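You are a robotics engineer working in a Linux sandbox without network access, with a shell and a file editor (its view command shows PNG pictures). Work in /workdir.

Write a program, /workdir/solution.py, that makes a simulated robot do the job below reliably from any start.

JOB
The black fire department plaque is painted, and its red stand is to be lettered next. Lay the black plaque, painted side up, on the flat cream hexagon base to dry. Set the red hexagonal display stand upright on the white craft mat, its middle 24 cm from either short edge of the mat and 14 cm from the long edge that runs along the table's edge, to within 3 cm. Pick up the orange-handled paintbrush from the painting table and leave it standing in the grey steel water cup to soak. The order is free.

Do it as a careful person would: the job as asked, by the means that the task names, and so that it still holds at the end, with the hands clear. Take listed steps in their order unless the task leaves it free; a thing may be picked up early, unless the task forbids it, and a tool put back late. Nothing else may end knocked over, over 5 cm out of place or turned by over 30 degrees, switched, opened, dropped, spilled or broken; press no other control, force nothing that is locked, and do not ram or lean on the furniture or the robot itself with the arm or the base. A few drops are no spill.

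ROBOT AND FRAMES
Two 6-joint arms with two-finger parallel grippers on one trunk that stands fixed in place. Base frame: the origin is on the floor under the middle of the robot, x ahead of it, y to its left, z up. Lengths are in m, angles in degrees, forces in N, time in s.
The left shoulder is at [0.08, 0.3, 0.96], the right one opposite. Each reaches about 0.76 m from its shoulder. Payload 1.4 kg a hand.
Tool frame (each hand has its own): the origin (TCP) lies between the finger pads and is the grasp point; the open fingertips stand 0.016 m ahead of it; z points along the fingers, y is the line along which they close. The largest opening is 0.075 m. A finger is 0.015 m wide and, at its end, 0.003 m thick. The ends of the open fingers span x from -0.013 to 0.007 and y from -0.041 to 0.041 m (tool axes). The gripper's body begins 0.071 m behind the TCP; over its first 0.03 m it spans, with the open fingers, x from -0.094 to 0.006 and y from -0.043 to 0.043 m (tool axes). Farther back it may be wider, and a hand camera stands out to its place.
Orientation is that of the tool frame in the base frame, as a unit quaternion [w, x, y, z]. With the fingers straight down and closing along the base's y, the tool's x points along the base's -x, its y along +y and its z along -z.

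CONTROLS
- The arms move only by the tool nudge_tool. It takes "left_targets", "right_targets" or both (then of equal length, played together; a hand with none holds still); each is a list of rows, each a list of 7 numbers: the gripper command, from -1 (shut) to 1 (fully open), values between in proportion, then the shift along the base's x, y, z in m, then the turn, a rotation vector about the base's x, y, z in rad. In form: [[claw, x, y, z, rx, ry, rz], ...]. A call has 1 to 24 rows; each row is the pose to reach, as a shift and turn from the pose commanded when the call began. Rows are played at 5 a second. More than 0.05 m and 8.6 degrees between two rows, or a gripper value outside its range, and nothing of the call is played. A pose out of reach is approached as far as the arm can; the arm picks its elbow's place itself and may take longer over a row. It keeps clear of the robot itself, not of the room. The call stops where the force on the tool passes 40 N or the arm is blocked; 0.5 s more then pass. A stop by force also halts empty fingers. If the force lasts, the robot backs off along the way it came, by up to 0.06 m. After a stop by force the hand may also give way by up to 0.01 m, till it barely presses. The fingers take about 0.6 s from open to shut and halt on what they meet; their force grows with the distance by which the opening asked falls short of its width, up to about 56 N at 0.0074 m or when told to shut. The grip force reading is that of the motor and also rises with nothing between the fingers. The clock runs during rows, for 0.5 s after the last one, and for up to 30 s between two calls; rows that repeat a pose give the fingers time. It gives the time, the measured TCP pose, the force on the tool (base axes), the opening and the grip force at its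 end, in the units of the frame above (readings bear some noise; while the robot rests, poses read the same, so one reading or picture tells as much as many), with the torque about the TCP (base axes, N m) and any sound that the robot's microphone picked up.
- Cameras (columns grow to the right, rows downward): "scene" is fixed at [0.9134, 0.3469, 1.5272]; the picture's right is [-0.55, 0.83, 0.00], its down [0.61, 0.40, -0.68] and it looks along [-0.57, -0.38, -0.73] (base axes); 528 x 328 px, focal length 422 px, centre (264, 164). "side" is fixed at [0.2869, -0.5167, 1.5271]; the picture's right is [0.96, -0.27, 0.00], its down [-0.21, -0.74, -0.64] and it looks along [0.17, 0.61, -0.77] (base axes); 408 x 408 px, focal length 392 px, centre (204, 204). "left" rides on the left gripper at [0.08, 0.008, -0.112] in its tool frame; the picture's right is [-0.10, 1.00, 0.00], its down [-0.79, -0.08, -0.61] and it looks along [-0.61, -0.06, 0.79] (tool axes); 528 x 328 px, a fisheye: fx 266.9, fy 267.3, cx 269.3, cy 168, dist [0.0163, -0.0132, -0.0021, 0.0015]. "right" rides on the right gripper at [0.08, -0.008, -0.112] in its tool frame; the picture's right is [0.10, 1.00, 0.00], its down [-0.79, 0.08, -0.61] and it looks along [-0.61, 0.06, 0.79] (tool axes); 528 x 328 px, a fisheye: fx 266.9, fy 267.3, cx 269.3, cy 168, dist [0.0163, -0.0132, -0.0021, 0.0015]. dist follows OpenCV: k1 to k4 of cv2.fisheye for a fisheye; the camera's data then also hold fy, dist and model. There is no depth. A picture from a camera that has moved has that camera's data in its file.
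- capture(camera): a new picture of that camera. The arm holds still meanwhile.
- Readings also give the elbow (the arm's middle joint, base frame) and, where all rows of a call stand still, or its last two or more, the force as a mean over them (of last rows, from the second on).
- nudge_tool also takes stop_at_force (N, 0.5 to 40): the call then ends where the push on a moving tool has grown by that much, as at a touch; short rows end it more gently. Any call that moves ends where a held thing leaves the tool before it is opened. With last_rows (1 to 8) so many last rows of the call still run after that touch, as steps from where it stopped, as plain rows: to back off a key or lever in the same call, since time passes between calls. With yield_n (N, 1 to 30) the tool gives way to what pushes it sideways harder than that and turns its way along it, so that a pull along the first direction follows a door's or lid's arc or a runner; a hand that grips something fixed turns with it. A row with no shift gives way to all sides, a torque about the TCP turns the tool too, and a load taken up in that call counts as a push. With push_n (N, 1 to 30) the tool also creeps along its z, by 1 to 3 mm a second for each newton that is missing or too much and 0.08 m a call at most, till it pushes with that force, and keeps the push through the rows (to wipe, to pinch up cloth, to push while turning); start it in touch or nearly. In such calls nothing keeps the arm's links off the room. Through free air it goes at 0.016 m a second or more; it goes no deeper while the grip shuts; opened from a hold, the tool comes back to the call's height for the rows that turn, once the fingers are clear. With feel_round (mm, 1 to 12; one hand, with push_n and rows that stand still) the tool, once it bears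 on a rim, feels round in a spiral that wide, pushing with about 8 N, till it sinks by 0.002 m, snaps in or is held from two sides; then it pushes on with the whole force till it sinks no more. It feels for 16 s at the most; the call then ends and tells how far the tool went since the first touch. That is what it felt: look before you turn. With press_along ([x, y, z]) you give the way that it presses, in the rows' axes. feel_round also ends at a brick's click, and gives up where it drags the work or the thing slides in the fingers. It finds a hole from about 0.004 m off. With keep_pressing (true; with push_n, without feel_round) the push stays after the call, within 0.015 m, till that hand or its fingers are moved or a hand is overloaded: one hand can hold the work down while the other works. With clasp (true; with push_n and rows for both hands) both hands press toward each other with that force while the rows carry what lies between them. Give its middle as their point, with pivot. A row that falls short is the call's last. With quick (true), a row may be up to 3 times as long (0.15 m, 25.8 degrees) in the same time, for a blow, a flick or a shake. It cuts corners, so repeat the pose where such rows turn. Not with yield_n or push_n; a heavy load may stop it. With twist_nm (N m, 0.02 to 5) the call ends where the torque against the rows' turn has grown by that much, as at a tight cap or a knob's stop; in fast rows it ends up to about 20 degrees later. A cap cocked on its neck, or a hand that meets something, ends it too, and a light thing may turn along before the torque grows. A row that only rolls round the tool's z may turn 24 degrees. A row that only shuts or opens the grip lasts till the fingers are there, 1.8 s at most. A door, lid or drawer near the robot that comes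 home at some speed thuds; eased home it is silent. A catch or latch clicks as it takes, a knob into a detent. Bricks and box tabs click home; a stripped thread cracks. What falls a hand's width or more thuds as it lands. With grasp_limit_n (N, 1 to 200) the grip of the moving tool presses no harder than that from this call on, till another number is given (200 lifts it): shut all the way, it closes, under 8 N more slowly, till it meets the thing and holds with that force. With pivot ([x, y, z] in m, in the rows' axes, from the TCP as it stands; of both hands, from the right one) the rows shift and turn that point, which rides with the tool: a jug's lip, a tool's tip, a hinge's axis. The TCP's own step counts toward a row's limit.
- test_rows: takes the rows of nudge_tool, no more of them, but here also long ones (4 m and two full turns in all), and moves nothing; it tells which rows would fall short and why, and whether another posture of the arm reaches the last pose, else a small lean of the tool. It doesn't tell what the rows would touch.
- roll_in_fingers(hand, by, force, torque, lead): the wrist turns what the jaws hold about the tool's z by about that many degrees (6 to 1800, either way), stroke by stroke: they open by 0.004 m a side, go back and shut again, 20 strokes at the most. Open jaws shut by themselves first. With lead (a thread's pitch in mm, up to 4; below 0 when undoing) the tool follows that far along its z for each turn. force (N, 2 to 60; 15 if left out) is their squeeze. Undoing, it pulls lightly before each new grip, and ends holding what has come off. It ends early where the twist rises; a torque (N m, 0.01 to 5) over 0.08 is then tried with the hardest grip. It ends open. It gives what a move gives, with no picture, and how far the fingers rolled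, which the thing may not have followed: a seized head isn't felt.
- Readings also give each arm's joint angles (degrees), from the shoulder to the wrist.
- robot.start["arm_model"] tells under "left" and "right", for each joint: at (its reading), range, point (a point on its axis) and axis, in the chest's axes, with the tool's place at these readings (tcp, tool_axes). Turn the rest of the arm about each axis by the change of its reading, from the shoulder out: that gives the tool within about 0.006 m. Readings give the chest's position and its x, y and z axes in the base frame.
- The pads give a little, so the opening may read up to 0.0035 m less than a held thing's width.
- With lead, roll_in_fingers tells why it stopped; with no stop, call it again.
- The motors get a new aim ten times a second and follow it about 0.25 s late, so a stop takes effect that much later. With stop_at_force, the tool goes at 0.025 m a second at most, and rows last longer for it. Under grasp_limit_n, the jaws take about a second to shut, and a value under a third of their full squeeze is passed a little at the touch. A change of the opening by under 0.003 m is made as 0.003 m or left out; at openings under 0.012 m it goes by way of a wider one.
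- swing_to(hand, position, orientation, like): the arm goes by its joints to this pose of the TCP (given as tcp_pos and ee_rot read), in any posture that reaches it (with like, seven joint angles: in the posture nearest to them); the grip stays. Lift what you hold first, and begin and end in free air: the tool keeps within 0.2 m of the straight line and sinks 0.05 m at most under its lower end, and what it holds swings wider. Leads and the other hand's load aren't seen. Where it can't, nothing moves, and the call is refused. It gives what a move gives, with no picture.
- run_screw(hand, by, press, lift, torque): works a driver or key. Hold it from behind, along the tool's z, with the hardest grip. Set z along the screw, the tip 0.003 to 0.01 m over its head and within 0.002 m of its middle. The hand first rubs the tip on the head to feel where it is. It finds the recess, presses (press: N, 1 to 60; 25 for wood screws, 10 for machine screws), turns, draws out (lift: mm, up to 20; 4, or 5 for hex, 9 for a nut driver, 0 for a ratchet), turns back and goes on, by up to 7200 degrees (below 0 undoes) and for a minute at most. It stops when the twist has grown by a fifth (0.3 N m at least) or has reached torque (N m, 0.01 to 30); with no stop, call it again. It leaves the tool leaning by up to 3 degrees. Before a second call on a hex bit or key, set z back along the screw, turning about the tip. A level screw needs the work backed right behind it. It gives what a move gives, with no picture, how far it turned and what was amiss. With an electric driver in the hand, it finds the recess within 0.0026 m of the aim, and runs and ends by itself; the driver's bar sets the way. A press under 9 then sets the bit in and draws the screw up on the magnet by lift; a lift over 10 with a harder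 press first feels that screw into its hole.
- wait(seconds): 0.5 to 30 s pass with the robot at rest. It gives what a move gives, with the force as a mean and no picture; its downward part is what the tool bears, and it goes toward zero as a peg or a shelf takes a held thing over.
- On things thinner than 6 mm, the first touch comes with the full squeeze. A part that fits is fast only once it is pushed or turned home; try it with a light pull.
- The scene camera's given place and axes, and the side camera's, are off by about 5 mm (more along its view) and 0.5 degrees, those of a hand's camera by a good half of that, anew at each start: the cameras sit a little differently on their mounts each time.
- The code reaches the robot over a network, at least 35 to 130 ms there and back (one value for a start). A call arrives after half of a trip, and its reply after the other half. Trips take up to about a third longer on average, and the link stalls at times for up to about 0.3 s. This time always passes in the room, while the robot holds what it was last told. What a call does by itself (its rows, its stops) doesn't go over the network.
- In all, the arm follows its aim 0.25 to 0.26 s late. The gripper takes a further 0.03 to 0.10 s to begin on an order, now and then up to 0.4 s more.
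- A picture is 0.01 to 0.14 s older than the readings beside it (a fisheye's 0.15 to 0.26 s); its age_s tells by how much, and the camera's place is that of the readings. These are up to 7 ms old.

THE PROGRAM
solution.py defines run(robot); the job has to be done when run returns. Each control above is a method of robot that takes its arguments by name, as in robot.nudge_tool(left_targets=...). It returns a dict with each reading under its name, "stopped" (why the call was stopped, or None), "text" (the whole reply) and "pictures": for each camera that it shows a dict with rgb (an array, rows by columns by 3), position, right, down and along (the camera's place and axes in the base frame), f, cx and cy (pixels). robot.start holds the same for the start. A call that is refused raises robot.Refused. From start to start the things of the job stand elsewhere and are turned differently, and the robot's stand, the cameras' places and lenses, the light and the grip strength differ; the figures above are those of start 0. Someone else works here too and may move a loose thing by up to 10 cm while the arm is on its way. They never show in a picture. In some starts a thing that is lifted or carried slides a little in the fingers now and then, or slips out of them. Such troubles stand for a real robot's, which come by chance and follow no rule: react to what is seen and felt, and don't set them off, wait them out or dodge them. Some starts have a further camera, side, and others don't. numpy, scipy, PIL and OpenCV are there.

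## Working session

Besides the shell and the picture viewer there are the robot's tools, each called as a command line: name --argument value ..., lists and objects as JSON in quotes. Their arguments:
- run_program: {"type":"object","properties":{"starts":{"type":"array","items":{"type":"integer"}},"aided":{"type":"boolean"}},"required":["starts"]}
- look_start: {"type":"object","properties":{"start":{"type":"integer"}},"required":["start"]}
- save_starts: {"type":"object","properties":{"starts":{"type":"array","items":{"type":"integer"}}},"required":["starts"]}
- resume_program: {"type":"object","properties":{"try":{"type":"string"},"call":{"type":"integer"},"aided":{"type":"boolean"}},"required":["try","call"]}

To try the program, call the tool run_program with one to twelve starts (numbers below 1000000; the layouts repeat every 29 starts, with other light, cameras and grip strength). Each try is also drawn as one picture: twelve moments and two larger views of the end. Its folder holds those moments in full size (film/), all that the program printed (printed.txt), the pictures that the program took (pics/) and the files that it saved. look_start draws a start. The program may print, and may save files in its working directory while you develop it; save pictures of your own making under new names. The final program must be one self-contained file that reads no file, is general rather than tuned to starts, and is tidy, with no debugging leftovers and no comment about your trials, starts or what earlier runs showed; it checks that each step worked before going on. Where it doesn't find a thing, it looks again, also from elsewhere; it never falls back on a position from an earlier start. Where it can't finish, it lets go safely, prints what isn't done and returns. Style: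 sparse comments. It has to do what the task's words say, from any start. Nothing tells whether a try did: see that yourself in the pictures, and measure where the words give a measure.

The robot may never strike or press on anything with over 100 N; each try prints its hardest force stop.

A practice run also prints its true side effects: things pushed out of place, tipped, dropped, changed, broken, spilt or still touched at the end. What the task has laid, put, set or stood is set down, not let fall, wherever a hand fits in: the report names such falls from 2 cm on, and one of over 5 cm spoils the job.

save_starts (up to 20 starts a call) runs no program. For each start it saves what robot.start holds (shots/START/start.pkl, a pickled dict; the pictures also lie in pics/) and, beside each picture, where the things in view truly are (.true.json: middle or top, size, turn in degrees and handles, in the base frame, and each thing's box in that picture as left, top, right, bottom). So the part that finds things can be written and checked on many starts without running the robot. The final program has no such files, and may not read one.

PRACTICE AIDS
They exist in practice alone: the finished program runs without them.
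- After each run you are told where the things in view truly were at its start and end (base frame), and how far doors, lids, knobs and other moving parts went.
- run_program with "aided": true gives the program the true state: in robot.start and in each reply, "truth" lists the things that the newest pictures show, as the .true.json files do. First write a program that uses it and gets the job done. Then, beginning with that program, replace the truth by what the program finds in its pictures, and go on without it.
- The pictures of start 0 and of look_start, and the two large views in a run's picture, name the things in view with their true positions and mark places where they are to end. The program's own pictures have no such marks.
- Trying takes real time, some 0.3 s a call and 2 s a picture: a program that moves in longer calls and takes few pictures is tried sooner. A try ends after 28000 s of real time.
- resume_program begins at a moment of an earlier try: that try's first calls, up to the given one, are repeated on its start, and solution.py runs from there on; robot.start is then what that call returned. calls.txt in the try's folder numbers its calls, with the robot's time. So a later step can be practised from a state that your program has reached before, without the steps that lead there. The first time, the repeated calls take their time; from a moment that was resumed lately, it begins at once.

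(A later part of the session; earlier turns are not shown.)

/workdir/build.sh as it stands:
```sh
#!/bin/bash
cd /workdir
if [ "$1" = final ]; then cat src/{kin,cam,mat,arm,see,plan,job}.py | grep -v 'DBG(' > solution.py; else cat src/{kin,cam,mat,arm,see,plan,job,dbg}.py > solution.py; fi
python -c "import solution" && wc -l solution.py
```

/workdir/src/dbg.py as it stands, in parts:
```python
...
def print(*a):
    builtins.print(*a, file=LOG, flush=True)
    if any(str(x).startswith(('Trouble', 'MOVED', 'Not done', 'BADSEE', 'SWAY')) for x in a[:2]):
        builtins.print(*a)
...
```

run_program --starts '[7013,15877,23456,48211,90417,131072,250001,377773,512345,640904,777001,918273]'

```text
start 7013: the program ran to its end; ended at 218 s after 160 calls; force stops 0; side effects: none; picture: runs/024_start7013/film.png
truly, at the start (base frame, m): black plaque middle [0.376, 0.031, 0.764], turned 86.0 degrees; bare hexagon base middle [0.494, 0.156, 0.769], turned -51.0 degrees; red display stand middle [0.43, 0.258, 0.799], turned -36.0 degrees; craft mat top [0.375, 0.092, 0.762], turned -45.0 degrees; round brush middle [0.441, -0.049, 0.766], turned 39.0 degrees; steel water cup middle [0.568, -0.23, 0.805], turned 35.0 degrees; monkey bust middle [0.462, 0.379, 0.806], turned -45.0 degrees; crumpled paper towel middle [0.318, 0.326, 0.772], its own corners [[0.335, 0.304, 0.77], [0.342, 0.338, 0.769], [0.3, 0.346, 0.764], [0.295, 0.316, 0.769]], 57% lying open; used paper towel middle [0.364, 0.39, 0.772], its own corners [[0.397, 0.382, 0.767], [0.369, 0.421, 0.773], [0.339, 0.408, 0.763], [0.353, 0.362, 0.766]], 71% lying open; black bottle cap middle [0.427, 0.395, 0.766], turned -45.0 degrees; bottle cap middle [0.551, 0.316, 0.831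], turned -129.0 degrees; explorer figure middle [0.519, 0.361, 0.791], turned -45.0 degrees; thinner bottle middle [0.551, 0.316, 0.794], turned -129.0 degrees; tape scrap middle [0.495, -0.202, 0.762], its own corners [[0.483, -0.219, 0.76], [0.516, -0.196, 0.762], [0.507, -0.184, 0.762], [0.474, -0.207, 0.76]], 100% lying open; paint palette middle [0.28, 0.209, 0.767], turned -24.0 degrees; nozzle cap middle [0.58, 0.238, 0.891], turned -100.0 degrees
truly, at the end (base frame, m): black plaque middle [0.493, 0.156, 0.778], turned 15.0 degrees; bare hexagon base middle [0.494, 0.156, 0.769], turned -51.0 degrees; red display stand middle [0.377, 0.087, 0.799], turned -66.0 degrees; craft mat top [0.375, 0.092, 0.762], turned -45.0 degrees; round brush middle [0.574, -0.249, 0.836], turned 102.0 degrees; steel water cup middle [0.568, -0.23, 0.805], turned 35.0 degrees; crumpled paper towel middle [0.318, 0.326, 0.772], its own corners [[0.335, 0.304, 0.77], [0.342, 0.338, 0.769], [0.3, 0.346, 0.764], [0.295, 0.316, 0.769]], 57% lying open; paint palette middle [0.28, 0.209, 0.767], turned -24.0 degrees; used paper towel middle [0.364, 0.39, 0.772], its own corners [[0.397, 0.382, 0.767], [0.369, 0.421, 0.773], [0.339, 0.408, 0.763], [0.353, 0.362, 0.766]], 71% lying open; monkey bust middle [0.462, 0.379, 0.806], turned -45.0 degrees; black bottle cap middle [0.427, 0.395, 0.766], turned -45.0 degrees; rescue worker figure middle [0.431, 0.454, 0.792], turned -45.0 degrees; bottle cap middle [0.551, 0.316, 0.831], turned -129.0 degrees; nozzle cap middle [0.58, 0.238, 0.891], turned -100.0 degrees; explorer figure middle [0.519, 0.361, 0.791], turned -45.0 degrees; tape scrap middle [0.495, -0.202, 0.762], its own corners [[0.483, -0.219, 0.76], [0.516, -0.196, 0.762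], [0.507, -0.184, 0.762], [0.474, -0.207, 0.76]], 100% lying open

start 15877: the program ran to its end; ended at 247 s after 187 calls; force stops 0; side effects: none; picture: runs/024_start15877/film.png
truly, at the start (base frame, m): black plaque middle [0.38, 0.063, 0.764], turned -49.0 degrees; bare hexagon base middle [0.523, 0.127, 0.769], turned -45.0 degrees; red display stand middle [0.401, 0.278, 0.799], turned 146.0 degrees; craft mat top [0.375, 0.092, 0.762], turned -45.0 degrees; round brush middle [0.513, 0.005, 0.766], turned 100.0 degrees; steel water cup middle [0.691, -0.19, 0.805], turned -34.0 degrees; monkey bust middle [0.462, 0.379, 0.806], turned -45.0 degrees; crumpled paper towel middle [0.318, 0.326, 0.772], its own corners [[0.335, 0.304, 0.77], [0.342, 0.338, 0.769], [0.3, 0.346, 0.764], [0.295, 0.316, 0.769]], 57% lying open; used paper towel middle [0.364, 0.39, 0.772], its own corners [[0.397, 0.382, 0.767], [0.369, 0.421, 0.773], [0.339, 0.408, 0.763], [0.353, 0.362, 0.766]], 71% lying open; black bottle cap middle [0.427, 0.395, 0.766], turned -45.0 degrees; bottle cap middle [0.551, 0.316, 0.831], turned -129.0 degrees; explorer figure middle [0.519, 0.361, 0.791], turned -45.0 degrees; thinner bottle middle [0.551, 0.316, 0.794], turned -129.0 degrees; tape scrap middle [0.495, -0.202, 0.762], its own corners [[0.483, -0.219, 0.76], [0.516, -0.196, 0.762], [0.507, -0.184, 0.762], [0.474, -0.207, 0.76]], 100% lying open; paint palette middle [0.28, 0.209, 0.767], turned -24.0 degrees; nozzle cap middle [0.58, 0.238, 0.891], turned -100.0 degrees
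truly, at the end (base frame, m): black plaque middle [0.522, 0.129, 0.778], turned -46.0 degrees; bare hexagon base middle [0.521, 0.131, 0.769], turned -45.0 degrees; red display stand middle [0.374, 0.09, 0.799], turned 114.0 degrees; craft mat top [0.375, 0.092, 0.762], turned -45.0 degrees; round brush middle [0.708, -0.202, 0.836], turned 142.0 degrees; steel water cup middle [0.691, -0.19, 0.805], turned -34.0 degrees; crumpled paper towel middle [0.318, 0.326, 0.772], its own corners [[0.335, 0.304, 0.77], [0.342, 0.338, 0.769], [0.3, 0.346, 0.764], [0.295, 0.316, 0.769]], 57% lying open; paint palette middle [0.28, 0.209, 0.767], turned -24.0 degrees; used paper towel middle [0.364, 0.39, 0.772], its own corners [[0.397, 0.382, 0.767], [0.369, 0.421, 0.773], [0.339, 0.408, 0.763], [0.353, 0.362, 0.766]], 71% lying open; monkey bust middle [0.462, 0.379, 0.806], turned -45.0 degrees; black bottle cap middle [0.427, 0.395, 0.766], turned -45.0 degrees; rescue worker figure middle [0.431, 0.454, 0.792], turned -45.0 degrees; bottle cap middle [0.551, 0.316, 0.831], turned -129.0 degrees; nozzle cap middle [0.58, 0.238, 0.891], turned -100.0 degrees; tape scrap middle [0.495, -0.202, 0.762], its own corners [[0.483, -0.219, 0.76], [0.516, -0.196, 0.762], [0.507, -0.184, 0.762], [0.474, -0.207, 0.76]], 100% lying open; explorer figure middle [0.519, 0.361, 0.791], turned -45.0 degrees

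start 23456: the program ran to its end; ended at 217 s after 160 calls; force stops 0; side effects: none; picture: runs/024_start23456/film.png
truly, at the start (base frame, m): black plaque middle [0.376, 0.031, 0.764], turned 86.0 degrees; bare hexagon base middle [0.494, 0.156, 0.769], turned -51.0 degrees; red display stand middle [0.43, 0.258, 0.799], turned -36.0 degrees; craft mat top [0.375, 0.092, 0.762], turned -45.0 degrees; round brush middle [0.441, -0.049, 0.766], turned 39.0 degrees; steel water cup middle [0.568, -0.23, 0.805], turned 35.0 degrees; monkey bust middle [0.462, 0.379, 0.806], turned -45.0 degrees; crumpled paper towel middle [0.318, 0.326, 0.772], its own corners [[0.335, 0.304, 0.77], [0.342, 0.338, 0.769], [0.3, 0.346, 0.764], [0.295, 0.316, 0.769]], 57% lying open; used paper towel middle [0.364, 0.39, 0.772], its own corners [[0.397, 0.382, 0.767], [0.369, 0.421, 0.773], [0.339, 0.408, 0.763], [0.353, 0.362, 0.766]], 71% lying open; black bottle cap middle [0.427, 0.395, 0.766], turned -45.0 degrees; bottle cap middle [0.551, 0.316, 0.831], turned -129.0 degrees; explorer figure middle [0.519, 0.361, 0.791], turned -45.0 degrees; thinner bottle middle [0.551, 0.316, 0.794], turned -129.0 degrees; tape scrap middle [0.495, -0.202, 0.762], its own corners [[0.483, -0.219, 0.76], [0.516, -0.196, 0.762], [0.507, -0.184, 0.762], [0.474, -0.207, 0.76]], 100% lying open; rescue worker figure middle [0.431, 0.454, 0.792], turned -45.0 degrees; paint palette middle [0.28, 0.209, 0.767], turned -24.0 degrees
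truly, at the end (base frame, m): black plaque middle [0.495, 0.154, 0.778], turned 15.0 degrees; bare hexagon base middle [0.494, 0.156, 0.769], turned -51.0 degrees; red display stand middle [0.377, 0.089, 0.799], turned -66.0 degrees; craft mat top [0.375, 0.092, 0.762], turned -45.0 degrees; round brush middle [0.573, -0.25, 0.836], turned 104.0 degrees; steel water cup middle [0.568, -0.23, 0.805], turned 35.0 degrees; crumpled paper towel middle [0.318, 0.326, 0.772], its own corners [[0.335, 0.304, 0.77], [0.342, 0.338, 0.769], [0.3, 0.346, 0.764], [0.295, 0.316, 0.769]], 57% lying open; paint palette middle [0.28, 0.209, 0.767], turned -24.0 degrees; used paper towel middle [0.364, 0.39, 0.772], its own corners [[0.397, 0.382, 0.767], [0.369, 0.421, 0.773], [0.339, 0.408, 0.763], [0.353, 0.362, 0.766]], 71% lying open; monkey bust middle [0.462, 0.379, 0.806], turned -45.0 degrees; black bottle cap middle [0.427, 0.395, 0.766], turned -45.0 degrees; rescue worker figure middle [0.431, 0.454, 0.792], turned -45.0 degrees; bottle cap middle [0.551, 0.316, 0.831], turned -129.0 degrees; nozzle cap middle [0.58, 0.238, 0.891], turned -100.0 degrees; explorer figure middle [0.519, 0.361, 0.791], turned -45.0 degrees; tape scrap middle [0.495, -0.202, 0.762], its own corners [[0.483, -0.219, 0.76], [0.516, -0.196, 0.762], [0.507, -0.184, 0.762], [0.474, -0.207, 0.76]], 100% lying open

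start 48211: the program ran to its end; ended at 220 s after 159 calls; force stops 0; side effects: none; picture: runs/024_start48211/film.png
truly, at the start (base frame, m): black plaque middle [0.421, 0.064, 0.764], turned -69.0 degrees; bare hexagon base middle [0.594, 0.127, 0.769], turned -45.0 degrees; red display stand middle [0.466, 0.281, 0.799], turned -47.0 degrees; craft mat top [0.445, 0.092, 0.762], turned -45.0 degrees; round brush middle [0.494, -0.084, 0.766], turned -86.0 degrees; steel water cup middle [0.651, -0.228, 0.805], turned -43.0 degrees; crumpled paper towel middle [0.389, 0.326, 0.772], its own corners [[0.406, 0.304, 0.77], [0.412, 0.338, 0.769], [0.371, 0.346, 0.764], [0.365, 0.316, 0.769]], 57% lying open; used paper towel middle [0.435, 0.39, 0.772], its own corners [[0.468, 0.382, 0.767], [0.439, 0.421, 0.773], [0.41, 0.408, 0.763], [0.424, 0.362, 0.766]], 71% lying open; paint palette middle [0.35, 0.209, 0.767], turned -24.0 degrees; monkey bust middle [0.533, 0.379, 0.806], turned -45.0 degrees; black bottle cap middle [0.498, 0.395, 0.766], turned -45.0 degrees; rescue worker figure middle [0.502, 0.454, 0.792], turned -45.0 degrees; tape scrap middle [0.566, -0.202, 0.762], its own corners [[0.553, -0.219, 0.76], [0.587, -0.196, 0.762], [0.578, -0.184, 0.762], [0.545, -0.207, 0.76]], 100% lying open; explorer figure middle [0.59, 0.361, 0.791], turned -45.0 degrees; bottle cap middle [0.622, 0.316, 0.831], turned -129.0 degrees; thinner bottle middle [0.622, 0.316, 0.794], turned -129.0 degrees
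truly, at the end (base frame, m): black plaque middle [0.595, 0.131, 0.778], turned -75.0 degrees; bare hexagon base middle [0.594, 0.132, 0.769], turned -46.0 degrees; red display stand middle [0.448, 0.09, 0.799], turned -79.0 degrees; craft mat top [0.445, 0.092, 0.762], turned -45.0 degrees; round brush middle [0.664, -0.212, 0.836], turned -136.0 degrees; steel water cup middle [0.651, -0.228, 0.805], turned -43.0 degrees; crumpled paper towel middle [0.389, 0.326, 0.772], its own corners [[0.406, 0.304, 0.77], [0.412, 0.338, 0.769], [0.371, 0.346, 0.764], [0.365, 0.316, 0.769]], 57% lying open; paint palette middle [0.35, 0.209, 0.767], turned -24.0 degrees; used paper towel middle [0.435, 0.39, 0.772], its own corners [[0.468, 0.382, 0.767], [0.439, 0.421, 0.773], [0.41, 0.408, 0.763], [0.424, 0.362, 0.766]], 71% lying open; monkey bust middle [0.533, 0.379, 0.806], turned -45.0 degrees; black bottle cap middle [0.498, 0.395, 0.766], turned -45.0 degrees; rescue worker figure middle [0.502, 0.454, 0.792], turned -45.0 degrees; bottle cap middle [0.622, 0.316, 0.831], turned -129.0 degrees; tape scrap middle [0.566, -0.202, 0.762], its own corners [[0.553, -0.219, 0.76], [0.587, -0.196, 0.762], [0.578, -0.184, 0.762], [0.545, -0.207, 0.76]], 100% lying open; explorer figure middle [0.59, 0.361, 0.791], turned -45.0 degrees; nozzle cap middle [0.651, 0.238, 0.891], turned -100.0 degrees

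start 90417: the program ran to its end; ended at 208 s after 159 calls; force stops 0; side effects: none; picture: runs/024_start90417/film.png
truly, at the start (base frame, m): black plaque middle [0.376, 0.031, 0.764], turned 86.0 degrees; bare hexagon base middle [0.494, 0.156, 0.769], turned -51.0 degrees; red display stand middle [0.43, 0.258, 0.799], turned -36.0 degrees; craft mat top [0.375, 0.092, 0.762], turned -45.0 degrees; round brush middle [0.441, -0.049, 0.766], turned 39.0 degrees; steel water cup middle [0.568, -0.23, 0.805], turned 35.0 degrees; monkey bust middle [0.462, 0.379, 0.806], turned -45.0 degrees; crumpled paper towel middle [0.318, 0.326, 0.772], its own corners [[0.335, 0.304, 0.77], [0.342, 0.338, 0.769], [0.3, 0.346, 0.764], [0.295, 0.316, 0.769]], 57% lying open; used paper towel middle [0.364, 0.39, 0.772], its own corners [[0.397, 0.382, 0.767], [0.369, 0.421, 0.773], [0.339, 0.408, 0.763], [0.353, 0.362, 0.766]], 71% lying open; black bottle cap middle [0.427, 0.395, 0.766], turned -45.0 degrees; bottle cap middle [0.551, 0.316, 0.831], turned -129.0 degrees; explorer figure middle [0.519, 0.361, 0.791], turned -45.0 degrees; thinner bottle middle [0.551, 0.316, 0.794], turned -129.0 degrees; tape scrap middle [0.495, -0.202, 0.762], its own corners [[0.483, -0.219, 0.76], [0.516, -0.196, 0.762], [0.507, -0.184, 0.762], [0.474, -0.207, 0.76]], 100% lying open; paint palette middle [0.28, 0.209, 0.767], turned -24.0 degrees; rescue worker figure middle [0.431, 0.454, 0.792], turned -45.0 degrees
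truly, at the end (base frame, m): black plaque middle [0.494, 0.157, 0.778], turned 16.0 degrees; bare hexagon base middle [0.494, 0.156, 0.769], turned -51.0 degrees; red display stand middle [0.379, 0.088, 0.799], turned -66.0 degrees; craft mat top [0.375, 0.092, 0.762], turned -45.0 degrees; round brush middle [0.573, -0.25, 0.836], turned 107.0 degrees; steel water cup middle [0.568, -0.23, 0.805], turned 35.0 degrees; crumpled paper towel middle [0.318, 0.326, 0.772], its own corners [[0.335, 0.304, 0.77], [0.342, 0.338, 0.769], [0.3, 0.346, 0.764], [0.295, 0.316, 0.769]], 57% lying open; paint palette middle [0.28, 0.209, 0.767], turned -24.0 degrees; used paper towel middle [0.364, 0.39, 0.772], its own corners [[0.397, 0.382, 0.767], [0.369, 0.421, 0.773], [0.339, 0.408, 0.763], [0.353, 0.362, 0.766]], 71% lying open; monkey bust middle [0.462, 0.379, 0.806], turned -45.0 degrees; black bottle cap middle [0.427, 0.395, 0.766], turned -45.0 degrees; rescue worker figure middle [0.431, 0.454, 0.792], turned -45.0 degrees; bottle cap middle [0.551, 0.316, 0.831], turned -129.0 degrees; nozzle cap middle [0.58, 0.238, 0.891], turned -100.0 degrees; explorer figure middle [0.519, 0.361, 0.791], turned -45.0 degrees; tape scrap middle [0.495, -0.202, 0.762], its own corners [[0.483, -0.219, 0.76], [0.516, -0.196, 0.762], [0.507, -0.184, 0.762], [0.474, -0.207, 0.76]], 100% lying open

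start 131072: the program ran to its end; ended at 246 s after 183 calls; force stops 0; side effects: none; picture: runs/024_start131072/film.png
truly, at the start (base frame, m): black plaque middle [0.353, 0.073, 0.764], turned 179.0 degrees; bare hexagon base middle [0.554, 0.107, 0.769], turned -135.0 degrees; red display stand middle [0.437, 0.248, 0.799], turned -49.0 degrees; craft mat top [0.375, 0.092, 0.762], turned -45.0 degrees; round brush middle [0.452, -0.015, 0.766], turned -167.0 degrees; steel water cup middle [0.652, -0.191, 0.805], turned -131.0 degrees; monkey bust middle [0.462, 0.379, 0.806], turned -45.0 degrees; crumpled paper towel middle [0.318, 0.326, 0.772], its own corners [[0.335, 0.304, 0.77], [0.342, 0.338, 0.769], [0.3, 0.346, 0.764], [0.295, 0.316, 0.769]], 57% lying open; used paper towel middle [0.364, 0.39, 0.772], its own corners [[0.397, 0.382, 0.767], [0.369, 0.421, 0.773], [0.339, 0.408, 0.763], [0.353, 0.362, 0.766]], 71% lying open; black bottle cap middle [0.427, 0.395, 0.766], turned -45.0 degrees; bottle cap middle [0.551, 0.316, 0.831], turned -129.0 degrees; explorer figure middle [0.519, 0.361, 0.791], turned -45.0 degrees; thinner bottle middle [0.551, 0.316, 0.794], turned -129.0 degrees; tape scrap middle [0.495, -0.202, 0.762], its own corners [[0.483, -0.219, 0.76], [0.516, -0.196, 0.762], [0.507, -0.184, 0.762], [0.474, -0.207, 0.76]], 100% lying open; paint palette middle [0.28, 0.209, 0.767], turned -24.0 degrees; nozzle cap middle [0.58, 0.238, 0.891], turned -100.0 degrees
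truly, at the end (base frame, m): black plaque middle [0.555, 0.108, 0.778], turned 146.0 degrees; bare hexagon base middle [0.554, 0.108, 0.769], turned -136.0 degrees; red display stand middle [0.378, 0.086, 0.799], turned -77.0 degrees; craft mat top [0.375, 0.092, 0.762], turned -45.0 degrees; round brush middle [0.672, -0.196, 0.836], turned 166.0 degrees; steel water cup middle [0.652, -0.191, 0.805], turned -131.0 degrees; crumpled paper towel middle [0.318, 0.326, 0.772], its own corners [[0.335, 0.304, 0.77], [0.342, 0.338, 0.769], [0.3, 0.346, 0.764], [0.295, 0.316, 0.769]], 57% lying open; paint palette middle [0.28, 0.209, 0.767], turned -24.0 degrees; used paper towel middle [0.364, 0.39, 0.772], its own corners [[0.397, 0.382, 0.767], [0.369, 0.421, 0.773], [0.339, 0.408, 0.763], [0.353, 0.362, 0.766]], 71% lying open; monkey bust middle [0.462, 0.379, 0.806], turned -45.0 degrees; black bottle cap middle [0.427, 0.395, 0.766], turned -45.0 degrees; rescue worker figure middle [0.431, 0.454, 0.792], turned -45.0 degrees; bottle cap middle [0.551, 0.316, 0.831], turned -129.0 degrees; nozzle cap middle [0.58, 0.238, 0.891], turned -100.0 degrees; explorer figure middle [0.519, 0.361, 0.791], turned -45.0 degrees; tape scrap middle [0.495, -0.202, 0.762], its own corners [[0.483, -0.219, 0.76], [0.516, -0.196, 0.762], [0.507, -0.184, 0.762], [0.474, -0.207, 0.76]], 100% lying open
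Trouble: the plaque is not where it was
Trouble: the brush is not where it was

start 250001: the program ran to its end; ended at 220 s after 172 calls; force stops 0; side effects: none; picture: runs/024_start250001/film.png
truly, at the start (base frame, m): black plaque middle [0.353, 0.073, 0.764], turned 179.0 degrees; bare hexagon base middle [0.554, 0.107, 0.769], turned -135.0 degrees; red display stand middle [0.437, 0.248, 0.799], turned -49.0 degrees; craft mat top [0.375, 0.092, 0.762], turned -45.0 degrees; round brush middle [0.452, -0.015, 0.766], turned -167.0 degrees; steel water cup middle [0.652, -0.191, 0.805], turned -131.0 degrees; monkey bust middle [0.462, 0.379, 0.806], turned -45.0 degrees; crumpled paper towel middle [0.318, 0.326, 0.772], its own corners [[0.335, 0.304, 0.77], [0.342, 0.338, 0.769], [0.3, 0.346, 0.764], [0.295, 0.316, 0.769]], 57% lying open; used paper towel middle [0.364, 0.39, 0.772], its own corners [[0.397, 0.382, 0.767], [0.369, 0.421, 0.773], [0.339, 0.408, 0.763], [0.353, 0.362, 0.766]], 71% lying open; black bottle cap middle [0.427, 0.395, 0.766], turned -45.0 degrees; bottle cap middle [0.551, 0.316, 0.831], turned -129.0 degrees; explorer figure middle [0.519, 0.361, 0.791], turned -45.0 degrees; thinner bottle middle [0.551, 0.316, 0.794], turned -129.0 degrees; tape scrap middle [0.495, -0.202, 0.762], its own corners [[0.483, -0.219, 0.76], [0.516, -0.196, 0.762], [0.507, -0.184, 0.762], [0.474, -0.207, 0.76]], 100% lying open; nozzle cap middle [0.58, 0.238, 0.891], turned -100.0 degrees; paint palette middle [0.28, 0.209, 0.767], turned -24.0 degrees
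truly, at the end (base frame, m): black plaque middle [0.553, 0.11, 0.778], turned -42.0 degrees; bare hexagon base middle [0.556, 0.106, 0.769], turned -135.0 degrees; red display stand middle [0.376, 0.086, 0.799], turned -77.0 degrees; craft mat top [0.375, 0.092, 0.762], turned -45.0 degrees; round brush middle [0.672, -0.195, 0.836], turned 164.0 degrees; steel water cup middle [0.652, -0.191, 0.805], turned -131.0 degrees; crumpled paper towel middle [0.318, 0.326, 0.772], its own corners [[0.335, 0.304, 0.77], [0.342, 0.338, 0.769], [0.3, 0.346, 0.764], [0.295, 0.316, 0.769]], 57% lying open; paint palette middle [0.28, 0.209, 0.767], turned -24.0 degrees; used paper towel middle [0.364, 0.39, 0.772], its own corners [[0.397, 0.382, 0.767], [0.369, 0.421, 0.773], [0.339, 0.408, 0.763], [0.353, 0.362, 0.766]], 71% lying open; monkey bust middle [0.462, 0.379, 0.806], turned -45.0 degrees; black bottle cap middle [0.427, 0.395, 0.766], turned -45.0 degrees; rescue worker figure middle [0.431, 0.454, 0.792], turned -45.0 degrees; bottle cap middle [0.551, 0.316, 0.831], turned -129.0 degrees; nozzle cap middle [0.58, 0.238, 0.891], turned -100.0 degrees; tape scrap middle [0.495, -0.202, 0.762], its own corners [[0.483, -0.219, 0.76], [0.516, -0.196, 0.762], [0.507, -0.184, 0.762], [0.474, -0.207, 0.76]], 100% lying open; explorer figure middle [0.519, 0.361, 0.791], turned -45.0 degrees
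Trouble: the brush is not where it was

start 377773: the program ran to its end; ended at 198 s after 159 calls; force stops 0; side effects: none; picture: runs/024_start377773/film.png
truly, at the start (base frame, m): black plaque middle [0.297, 0.091, 0.764], turned 23.0 degrees; bare hexagon base middle [0.477, 0.165, 0.769], turned 128.0 degrees; red display stand middle [0.37, 0.311, 0.799], turned 48.0 degrees; craft mat top [0.339, 0.127, 0.762], turned -45.0 degrees; round brush middle [0.38, 0.035, 0.766], turned 35.0 degrees; steel water cup middle [0.513, -0.132, 0.805], turned 19.0 degrees; bottle cap middle [0.516, 0.351, 0.831], turned -129.0 degrees; monkey bust middle [0.427, 0.414, 0.806], turned -45.0 degrees; nozzle cap middle [0.544, 0.274, 0.891], turned -100.0 degrees; thinner bottle middle [0.516, 0.351, 0.794], turned -129.0 degrees; water squeeze bottle middle [0.544, 0.274, 0.819], turned -100.0 degrees; bottle cap middle [0.54, 0.232, 0.824], turned -133.0 degrees; explorer figure middle [0.484, 0.396, 0.791], turned -45.0 degrees; crumpled paper towel middle [0.283, 0.361, 0.772], its own corners [[0.3, 0.34, 0.77], [0.306, 0.373, 0.769], [0.264, 0.382, 0.764], [0.259, 0.352, 0.769]], 57% lying open; black bottle cap middle [0.392, 0.431, 0.766], turned -45.0 degrees; used paper towel middle [0.329, 0.426, 0.772], its own corners [[0.362, 0.417, 0.767], [0.333, 0.456, 0.773], [0.304, 0.443, 0.763], [0.318, 0.397, 0.766]], 71% lying open
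truly, at the end (base frame, m): black plaque middle [0.477, 0.164, 0.778], turned 13.0 degrees; bare hexagon base middle [0.477, 0.165, 0.769], turned 128.0 degrees; red display stand middle [0.337, 0.126, 0.799], turned 13.0 degrees; craft mat top [0.339, 0.127, 0.762], turned -45.0 degrees; round brush middle [0.51, -0.153, 0.836], turned 71.0 degrees; steel water cup middle [0.513, -0.132, 0.805], turned 19.0 degrees; crumpled paper towel middle [0.283, 0.361, 0.772], its own corners [[0.3, 0.34, 0.77], [0.306, 0.373, 0.769], [0.264, 0.382, 0.764], [0.259, 0.352, 0.769]], 57% lying open; paint palette middle [0.244, 0.244, 0.767], turned -24.0 degrees; used paper towel middle [0.329, 0.426, 0.772], its own corners [[0.362, 0.417, 0.767], [0.333, 0.456, 0.773], [0.304, 0.443, 0.763], [0.318, 0.397, 0.766]], 71% lying open; monkey bust middle [0.427, 0.414, 0.806], turned -45.0 degrees; black bottle cap middle [0.392, 0.431, 0.766], turned -45.0 degrees; nozzle cap middle [0.544, 0.274, 0.891], turned -100.0 degrees; bottle cap middle [0.516, 0.351, 0.831], turned -129.0 degrees; rescue worker figure middle [0.396, 0.49, 0.792], turned -45.0 degrees; explorer figure middle [0.484, 0.396, 0.791], turned -45.0 degrees; thinner bottle middle [0.516, 0.351, 0.794], turned -129.0 degrees

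start 512345: the program ran to its end; ended at 206 s after 161 calls; force stops 0; side effects: none; picture: runs/024_start512345/film.png
truly, at the start (base frame, m): black plaque middle [0.428, 0.039, 0.764], turned 108.0 degrees; bare hexagon base middle [0.533, 0.102, 0.769], turned -136.0 degrees; red display stand middle [0.447, 0.242, 0.799], turned -43.0 degrees; craft mat top [0.41, 0.057, 0.762], turned -45.0 degrees; round brush middle [0.478, -0.061, 0.766], turned 29.0 degrees; steel water cup middle [0.648, -0.275, 0.805], turned -71.0 degrees; crumpled paper towel middle [0.354, 0.291, 0.772], its own corners [[0.37, 0.269, 0.77], [0.377, 0.302, 0.769], [0.335, 0.311, 0.764], [0.33, 0.281, 0.769]], 57% lying open; used paper towel middle [0.399, 0.355, 0.772], its own corners [[0.432, 0.347, 0.767], [0.404, 0.386, 0.773], [0.374, 0.373, 0.763], [0.389, 0.327, 0.766]], 71% lying open; monkey bust middle [0.498, 0.343, 0.806], turned -45.0 degrees; black bottle cap middle [0.462, 0.36, 0.766], turned -45.0 degrees; rescue worker figure middle [0.467, 0.419, 0.792], turned -45.0 degrees; tape scrap middle [0.53, -0.237, 0.762], its own corners [[0.518, -0.255, 0.76], [0.551, -0.232, 0.762], [0.543, -0.22, 0.762], [0.51, -0.242, 0.76]], 100% lying open; paint palette middle [0.315, 0.174, 0.767], turned -24.0 degrees; explorer figure middle [0.555, 0.326, 0.791], turned -45.0 degrees; bottle cap middle [0.587, 0.281, 0.831], turned -129.0 degrees; thinner bottle middle [0.587, 0.281, 0.794], turned -129.0 degrees
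truly, at the end (base frame, m): black plaque middle [0.533, 0.107, 0.778], turned 115.0 degrees; bare hexagon base middle [0.533, 0.106, 0.769], turned -136.0 degrees; red display stand middle [0.413, 0.053, 0.799], turned -75.0 degrees; craft mat top [0.41, 0.057, 0.762], turned -45.0 degrees; round brush middle [0.64, -0.256, 0.836], turned -50.0 degrees; steel water cup middle [0.648, -0.275, 0.805], turned -71.0 degrees; crumpled paper towel middle [0.354, 0.291, 0.772], its own corners [[0.37, 0.269, 0.77], [0.377, 0.302, 0.769], [0.335, 0.311, 0.764], [0.33, 0.281, 0.769]], 57% lying open; paint palette middle [0.315, 0.174, 0.767], turned -24.0 degrees; used paper towel middle [0.399, 0.355, 0.772], its own corners [[0.432, 0.347, 0.767], [0.404, 0.386, 0.773], [0.374, 0.373, 0.763], [0.389, 0.327, 0.766]], 71% lying open; monkey bust middle [0.498, 0.343, 0.806], turned -45.0 degrees; black bottle cap middle [0.462, 0.36, 0.766], turned -45.0 degrees; rescue worker figure middle [0.467, 0.419, 0.792], turned -45.0 degrees; bottle cap middle [0.587, 0.281, 0.831], turned -129.0 degrees; tape scrap middle [0.53, -0.237, 0.762], its own corners [[0.518, -0.255, 0.76], [0.551, -0.232, 0.762], [0.543, -0.22, 0.762], [0.51, -0.242, 0.76]], 100% lying open; explorer figure middle [0.555, 0.326, 0.791], turned -45.0 degrees; bottle cap middle [0.579, 0.398, 0.827], turned -75.0 degrees

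start 640904: the program ran to its end; ended at 202 s after 157 calls; force stops 0; side effects: none; picture: runs/024_start640904/film.png
truly, at the start (base frame, m): black plaque middle [0.419, 0.102, 0.764], turned 140.0 degrees; bare hexagon base middle [0.523, 0.127, 0.769], turned -45.0 degrees; red display stand middle [0.43, 0.258, 0.799], turned -36.0 degrees; craft mat top [0.375, 0.092, 0.762], turned -45.0 degrees; round brush middle [0.433, -0.069, 0.766], turned -146.0 degrees; steel water cup middle [0.674, -0.194, 0.805], turned -63.0 degrees; monkey bust middle [0.462, 0.379, 0.806], turned -45.0 degrees; crumpled paper towel middle [0.318, 0.326, 0.772], its own corners [[0.335, 0.304, 0.77], [0.342, 0.338, 0.769], [0.3, 0.346, 0.764], [0.295, 0.316, 0.769]], 57% lying open; used paper towel middle [0.364, 0.39, 0.772], its own corners [[0.397, 0.382, 0.767], [0.369, 0.421, 0.773], [0.339, 0.408, 0.763], [0.353, 0.362, 0.766]], 71% lying open; black bottle cap middle [0.427, 0.395, 0.766], turned -45.0 degrees; bottle cap middle [0.551, 0.316, 0.831], turned -129.0 degrees; explorer figure middle [0.519, 0.361, 0.791], turned -45.0 degrees; thinner bottle middle [0.551, 0.316, 0.794], turned -129.0 degrees; tape scrap middle [0.495, -0.202, 0.762], its own corners [[0.483, -0.219, 0.76], [0.516, -0.196, 0.762], [0.507, -0.184, 0.762], [0.474, -0.207, 0.76]], 100% lying open; paint palette middle [0.28, 0.209, 0.767], turned -24.0 degrees; nozzle cap middle [0.58, 0.238, 0.891], turned -100.0 degrees
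truly, at the end (base frame, m): black plaque middle [0.523, 0.131, 0.778], turned 134.0 degrees; bare hexagon base middle [0.522, 0.129, 0.769], turned -45.0 degrees; red display stand middle [0.38, 0.088, 0.799], turned -66.0 degrees; craft mat top [0.375, 0.092, 0.762], turned -45.0 degrees; round brush middle [0.686, -0.177, 0.836], turned -131.0 degrees; steel water cup middle [0.674, -0.194, 0.805], turned -63.0 degrees; crumpled paper towel middle [0.318, 0.326, 0.772], its own corners [[0.335, 0.304, 0.77], [0.342, 0.338, 0.769], [0.3, 0.346, 0.764], [0.295, 0.316, 0.769]], 57% lying open; paint palette middle [0.28, 0.209, 0.767], turned -24.0 degrees; used paper towel middle [0.364, 0.39, 0.772], its own corners [[0.397, 0.382, 0.767], [0.369, 0.421, 0.773], [0.339, 0.408, 0.763], [0.353, 0.362, 0.766]], 71% lying open; monkey bust middle [0.462, 0.379, 0.806], turned -45.0 degrees; black bottle cap middle [0.427, 0.395, 0.766], turned -45.0 degrees; rescue worker figure middle [0.431, 0.454, 0.792], turned -45.0 degrees; bottle cap middle [0.551, 0.316, 0.831], turned -129.0 degrees; nozzle cap middle [0.58, 0.238, 0.891], turned -100.0 degrees; tape scrap middle [0.495, -0.202, 0.762], its own corners [[0.483, -0.219, 0.76], [0.516, -0.196, 0.762], [0.507, -0.184, 0.762], [0.474, -0.207, 0.76]], 100% lying open; explorer figure middle [0.519, 0.361, 0.791], turned -45.0 degrees

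start 777001: the program ran to its end; ended at 203 s after 159 calls; force stops 0; side effects: none; picture: runs/024_start777001/film.png
truly, at the start (base frame, m): black plaque middle [0.419, 0.102, 0.764], turned 140.0 degrees; bare hexagon base middle [0.523, 0.127, 0.769], turned -45.0 degrees; red display stand middle [0.43, 0.258, 0.799], turned -36.0 degrees; craft mat top [0.375, 0.092, 0.762], turned -45.0 degrees; round brush middle [0.433, -0.069, 0.766], turned -146.0 degrees; steel water cup middle [0.674, -0.194, 0.805], turned -63.0 degrees; monkey bust middle [0.462, 0.379, 0.806], turned -45.0 degrees; crumpled paper towel middle [0.318, 0.326, 0.772], its own corners [[0.335, 0.304, 0.77], [0.342, 0.338, 0.769], [0.3, 0.346, 0.764], [0.295, 0.316, 0.769]], 57% lying open; used paper towel middle [0.364, 0.39, 0.772], its own corners [[0.397, 0.382, 0.767], [0.369, 0.421, 0.773], [0.339, 0.408, 0.763], [0.353, 0.362, 0.766]], 71% lying open; black bottle cap middle [0.427, 0.395, 0.766], turned -45.0 degrees; bottle cap middle [0.551, 0.316, 0.831], turned -129.0 degrees; explorer figure middle [0.519, 0.361, 0.791], turned -45.0 degrees; thinner bottle middle [0.551, 0.316, 0.794], turned -129.0 degrees; tape scrap middle [0.495, -0.202, 0.762], its own corners [[0.483, -0.219, 0.76], [0.516, -0.196, 0.762], [0.507, -0.184, 0.762], [0.474, -0.207, 0.76]], 100% lying open; paint palette middle [0.28, 0.209, 0.767], turned -24.0 degrees; rescue worker figure middle [0.431, 0.454, 0.792], turned -45.0 degrees
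truly, at the end (base frame, m): black plaque middle [0.523, 0.129, 0.778], turned 134.0 degrees; bare hexagon base middle [0.523, 0.127, 0.769], turned -45.0 degrees; red display stand middle [0.377, 0.089, 0.799], turned -66.0 degrees; craft mat top [0.375, 0.092, 0.762], turned -45.0 degrees; round brush middle [0.684, -0.175, 0.836], turned -134.0 degrees; steel water cup middle [0.674, -0.194, 0.805], turned -63.0 degrees; crumpled paper towel middle [0.318, 0.326, 0.772], its own corners [[0.335, 0.304, 0.77], [0.342, 0.338, 0.769], [0.3, 0.346, 0.764], [0.295, 0.316, 0.769]], 57% lying open; paint palette middle [0.28, 0.209, 0.767], turned -24.0 degrees; used paper towel middle [0.364, 0.39, 0.772], its own corners [[0.397, 0.382, 0.767], [0.369, 0.421, 0.773], [0.339, 0.408, 0.763], [0.353, 0.362, 0.766]], 71% lying open; monkey bust middle [0.462, 0.379, 0.806], turned -45.0 degrees; black bottle cap middle [0.427, 0.395, 0.766], turned -45.0 degrees; rescue worker figure middle [0.431, 0.454, 0.792], turned -45.0 degrees; bottle cap middle [0.551, 0.316, 0.831], turned -129.0 degrees; nozzle cap middle [0.58, 0.238, 0.891], turned -100.0 degrees; tape scrap middle [0.495, -0.202, 0.762], its own corners [[0.483, -0.219, 0.76], [0.516, -0.196, 0.762], [0.507, -0.184, 0.762], [0.474, -0.207, 0.76]], 100% lying open; explorer figure middle [0.519, 0.361, 0.791], turned -45.0 degrees

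start 918273: the program ran to its end; ended at 207 s after 161 calls; force stops 0; side effects: none; picture: runs/024_start918273/film.png
truly, at the start (base frame, m): black plaque middle [0.387, 0.047, 0.764], turned -139.0 degrees; bare hexagon base middle [0.482, 0.162, 0.769], turned 28.0 degrees; red display stand middle [0.414, 0.274, 0.799], turned -40.0 degrees; craft mat top [0.375, 0.092, 0.762], turned -45.0 degrees; round brush middle [0.472, -0.033, 0.766], turned 38.0 degrees; steel water cup middle [0.595, -0.216, 0.805], turned 108.0 degrees; monkey bust middle [0.462, 0.379, 0.806], turned -45.0 degrees; crumpled paper towel middle [0.318, 0.326, 0.772], its own corners [[0.335, 0.304, 0.77], [0.342, 0.338, 0.769], [0.3, 0.346, 0.764], [0.295, 0.316, 0.769]], 57% lying open; used paper towel middle [0.364, 0.39, 0.772], its own corners [[0.397, 0.382, 0.767], [0.369, 0.421, 0.773], [0.339, 0.408, 0.763], [0.353, 0.362, 0.766]], 71% lying open; black bottle cap middle [0.427, 0.395, 0.766], turned -45.0 degrees; bottle cap middle [0.551, 0.316, 0.831], turned -129.0 degrees; explorer figure middle [0.519, 0.361, 0.791], turned -45.0 degrees; tape scrap middle [0.495, -0.202, 0.762], its own corners [[0.483, -0.219, 0.76], [0.516, -0.196, 0.762], [0.507, -0.184, 0.762], [0.474, -0.207, 0.76]], 100% lying open; thinner bottle middle [0.551, 0.316, 0.794], turned -129.0 degrees; paint palette middle [0.28, 0.209, 0.767], turned -24.0 degrees; nozzle cap middle [0.58, 0.238, 0.891], turned -100.0 degrees
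truly, at the end (base frame, m): black plaque middle [0.48, 0.157, 0.778], turned -154.0 degrees; bare hexagon base middle [0.479, 0.161, 0.769], turned 28.0 degrees; red display stand middle [0.379, 0.089, 0.799], turned -66.0 degrees; craft mat top [0.375, 0.092, 0.762], turned -45.0 degrees; round brush middle [0.593, -0.237, 0.836], turned 80.0 degrees; steel water cup middle [0.595, -0.216, 0.805], turned 108.0 degrees; crumpled paper towel middle [0.318, 0.326, 0.772], its own corners [[0.335, 0.304, 0.77], [0.342, 0.338, 0.769], [0.3, 0.346, 0.764], [0.295, 0.316, 0.769]], 57% lying open; paint palette middle [0.28, 0.209, 0.767], turned -24.0 degrees; used paper towel middle [0.364, 0.39, 0.772], its own corners [[0.397, 0.382, 0.767], [0.369, 0.421, 0.773], [0.339, 0.408, 0.763], [0.353, 0.362, 0.766]], 71% lying open; monkey bust middle [0.462, 0.379, 0.806], turned -45.0 degrees; black bottle cap middle [0.427, 0.395, 0.766], turned -45.0 degrees; rescue worker figure middle [0.431, 0.454, 0.792], turned -45.0 degrees; bottle cap middle [0.551, 0.316, 0.831], turned -129.0 degrees; nozzle cap middle [0.58, 0.238, 0.891], turned -100.0 degrees; tape scrap middle [0.495, -0.202, 0.762], its own corners [[0.483, -0.219, 0.76], [0.516, -0.196, 0.762], [0.507, -0.184, 0.762], [0.474, -0.207, 0.76]], 100% lying open; explorer figure middle [0.519, 0.361, 0.791], turned -45.0 degrees
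```

```bash
cd /workdir && ls runs/024_start250001/pics | grep png | tr '\n' ' ' | cut -c500-1100; echo; grep -l "brush is not where" runs/01[3-9]*/printed.txt runs/020*/printed.txt; for d in runs/0*_start21 runs/0*_start22; do echo $d; cat $d/printed.txt | head -5 | cut -c1-160; done
```

```text
0_side.png 092_right.png 096_right.png 097_scene.png 098_side.png 100_right.png 101_scene.png 102_side.png 104_right.png 106_right.png 114_right.png 122_left.png 123_scene.png 124_side.png 135_left.png 136_scene.png 137_side.png 145_right.png 146_scene.png 147_side.png 150_left.png 151_scene.png 152_side.png 154_left.png 156_left.png 160_left.png 165_left.png 178_left.png 179_scene.png 180_side.png 182_left.png 183_scene.png 184_side.png 187_right.png 188_scene.png 189_side.png 191_right.png 192_scene.png 193_side.png 

runs/013_start20/printed.txt
runs/013_start22/printed.txt
runs/016_start1/printed.txt
runs/019_start40/printed.txt
runs/013_start21
MOVED plaque during plaque 30 [22.6 96.2  1.   0.   0. ]
BADSEE [30 47s] spot plaque v13/1 0.54 (true 0.00 other 0.54) err [ -7.8 -33.8  -0.   -1.7]  
Trouble: the plaque is not where it was
BADSEE [114 159s] spot brush v40/2 0.49 (true 0.00 other 0.49) err [-27.6 -51.   13.6  -0. ]  
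BADSEE [117 161s] spot brush v42/2 0.46 (true 0.00 other 0.46) err [-10.9 -52.8  11.2   0. ]  
runs/013_start22
Trouble: the left arm was stopped: stopped in row 7 (left hand): the held thing left the tool; the commanded pose is now the measured one
MOVED plaque during plaque 46 [  8.5  12.7 -10.    0.    0. ]
Trouble: the left arm was stopped: stopped in row 12 (left hand): the held thing left the tool; the commanded pose is now the measured one
MOVED plaque during plaque 68 [ 23.3  47.4 -30.    0.    0. ]
Trouble: the brush is not where it was
runs/015_start22
right hand would fall short: row 2, 3, 4, 5 (row 2: the arm would meet the other arm; short by 0.011 m and 0.0 degrees; no clear posture reaches the last pose f
None [] time_s: 257.6
left_tcp_pos: [0.4381, -0.0323, 1.0184]
left_ee_rot: [0.311, 0.33, 0.882, -0.129]
left_contact_force: [-2.9, 4.0, -1.9]
```

```bash
cd /workdir && ls runs/024_start250001/pics | grep png | tr '\n' ' ' | cut -c400-560; python3 - <<'E'
from PIL import Image, ImageDraw
import os
d='runs/024_start250001/pics/'
ns=[n for n in sorted(os.listdir(d)) if n.endswith('right.png') and 84<int(n[:3])<115]
print(ns)
w,h=528,328
M=Image.new('RGB',(3*w,((len(ns)+2)//3)*h))
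for i,n in enumerate(ns):
    im=Image.open(d+n).convert('RGB'); ImageDraw.Draw(im).text((4,4),n,fill=(255,255,0))
    M.paste(im,((i%3)*w,(i//3)*h))
M.resize((M.width*4//5,M.height*4//5)).save('/tmp/b21.png')
E
```

```text
ng 079_scene.png 080_side.png 082_left.png 083_scene.png 084_side.png 088_right.png 089_scene.png 090_side.png 092_right.png 096_right.png 097_scene.png 098_side
['088_right.png', '092_right.png', '096_right.png', '100_right.png', '104_right.png', '106_right.png', '114_right.png']
```

View /tmp/b21.png

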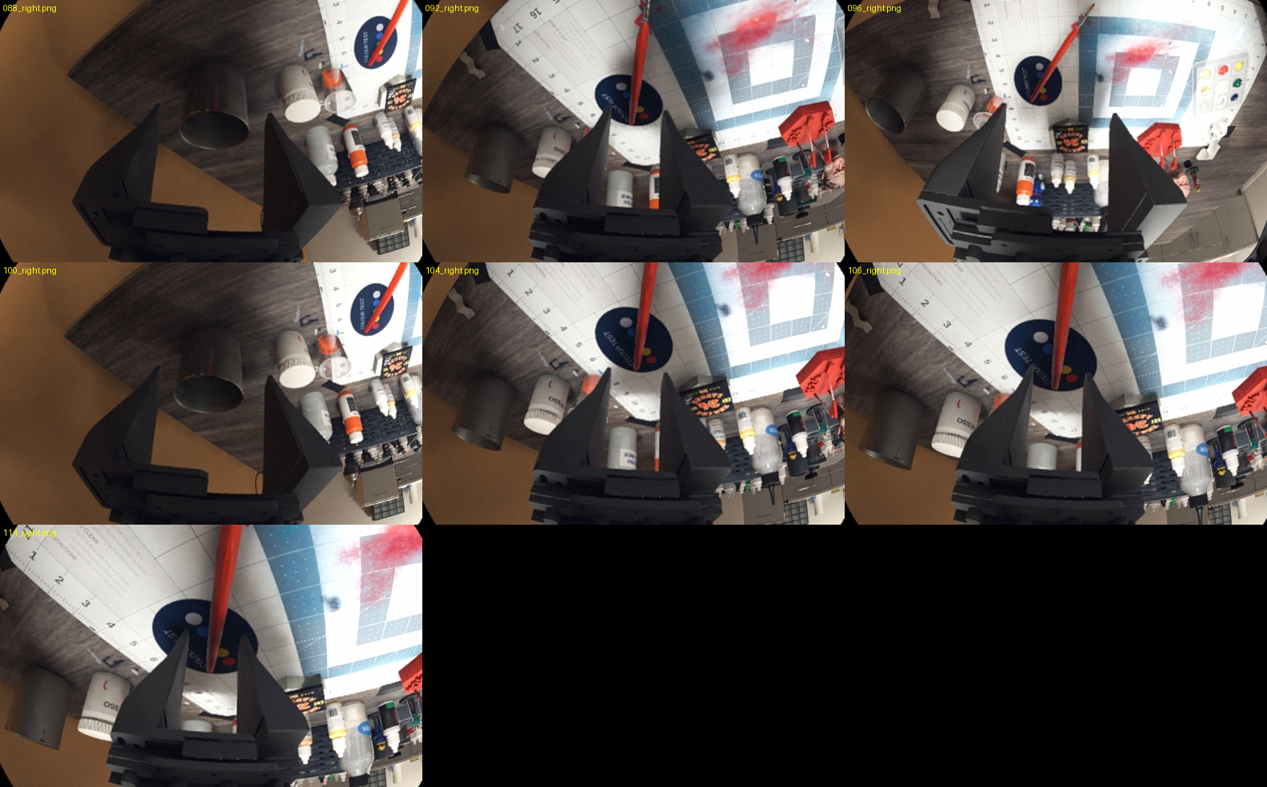

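```bash
cd /workdir && ./build.sh && grep -n "^INJECT\|^NOSIDE" solution.py && cat tools/marks.py | head -30
```

```text
1739 solution.py
1583:NOSIDE = False
1717:INJECT = {}
import sys,re,glob
for pat in sys.argv[1:]:
  for d in sorted(glob.glob(f'/workdir/runs/{pat}*')):
    try: L=open(d+'/log.txt').read().split('\n')
    except FileNotFoundError: continue
    out=[]
    for a,b in zip(L,L[1:]):
        m=re.search(r'spot brush v(\d+)/(\d+)',a); k=re.search(r'marks \[ *(\S+)',b)
        if m and k: out.append(f'{float(k[1]):.0f}'+('*' if m[2]!='1' else ''))
        if 'PLAN brush' in a and out and out[-1]!='|': out.append('|')
        if 'brush is not where' in a: out.append('X')
    print(d.split('/')[-1],' '.join(out))
```

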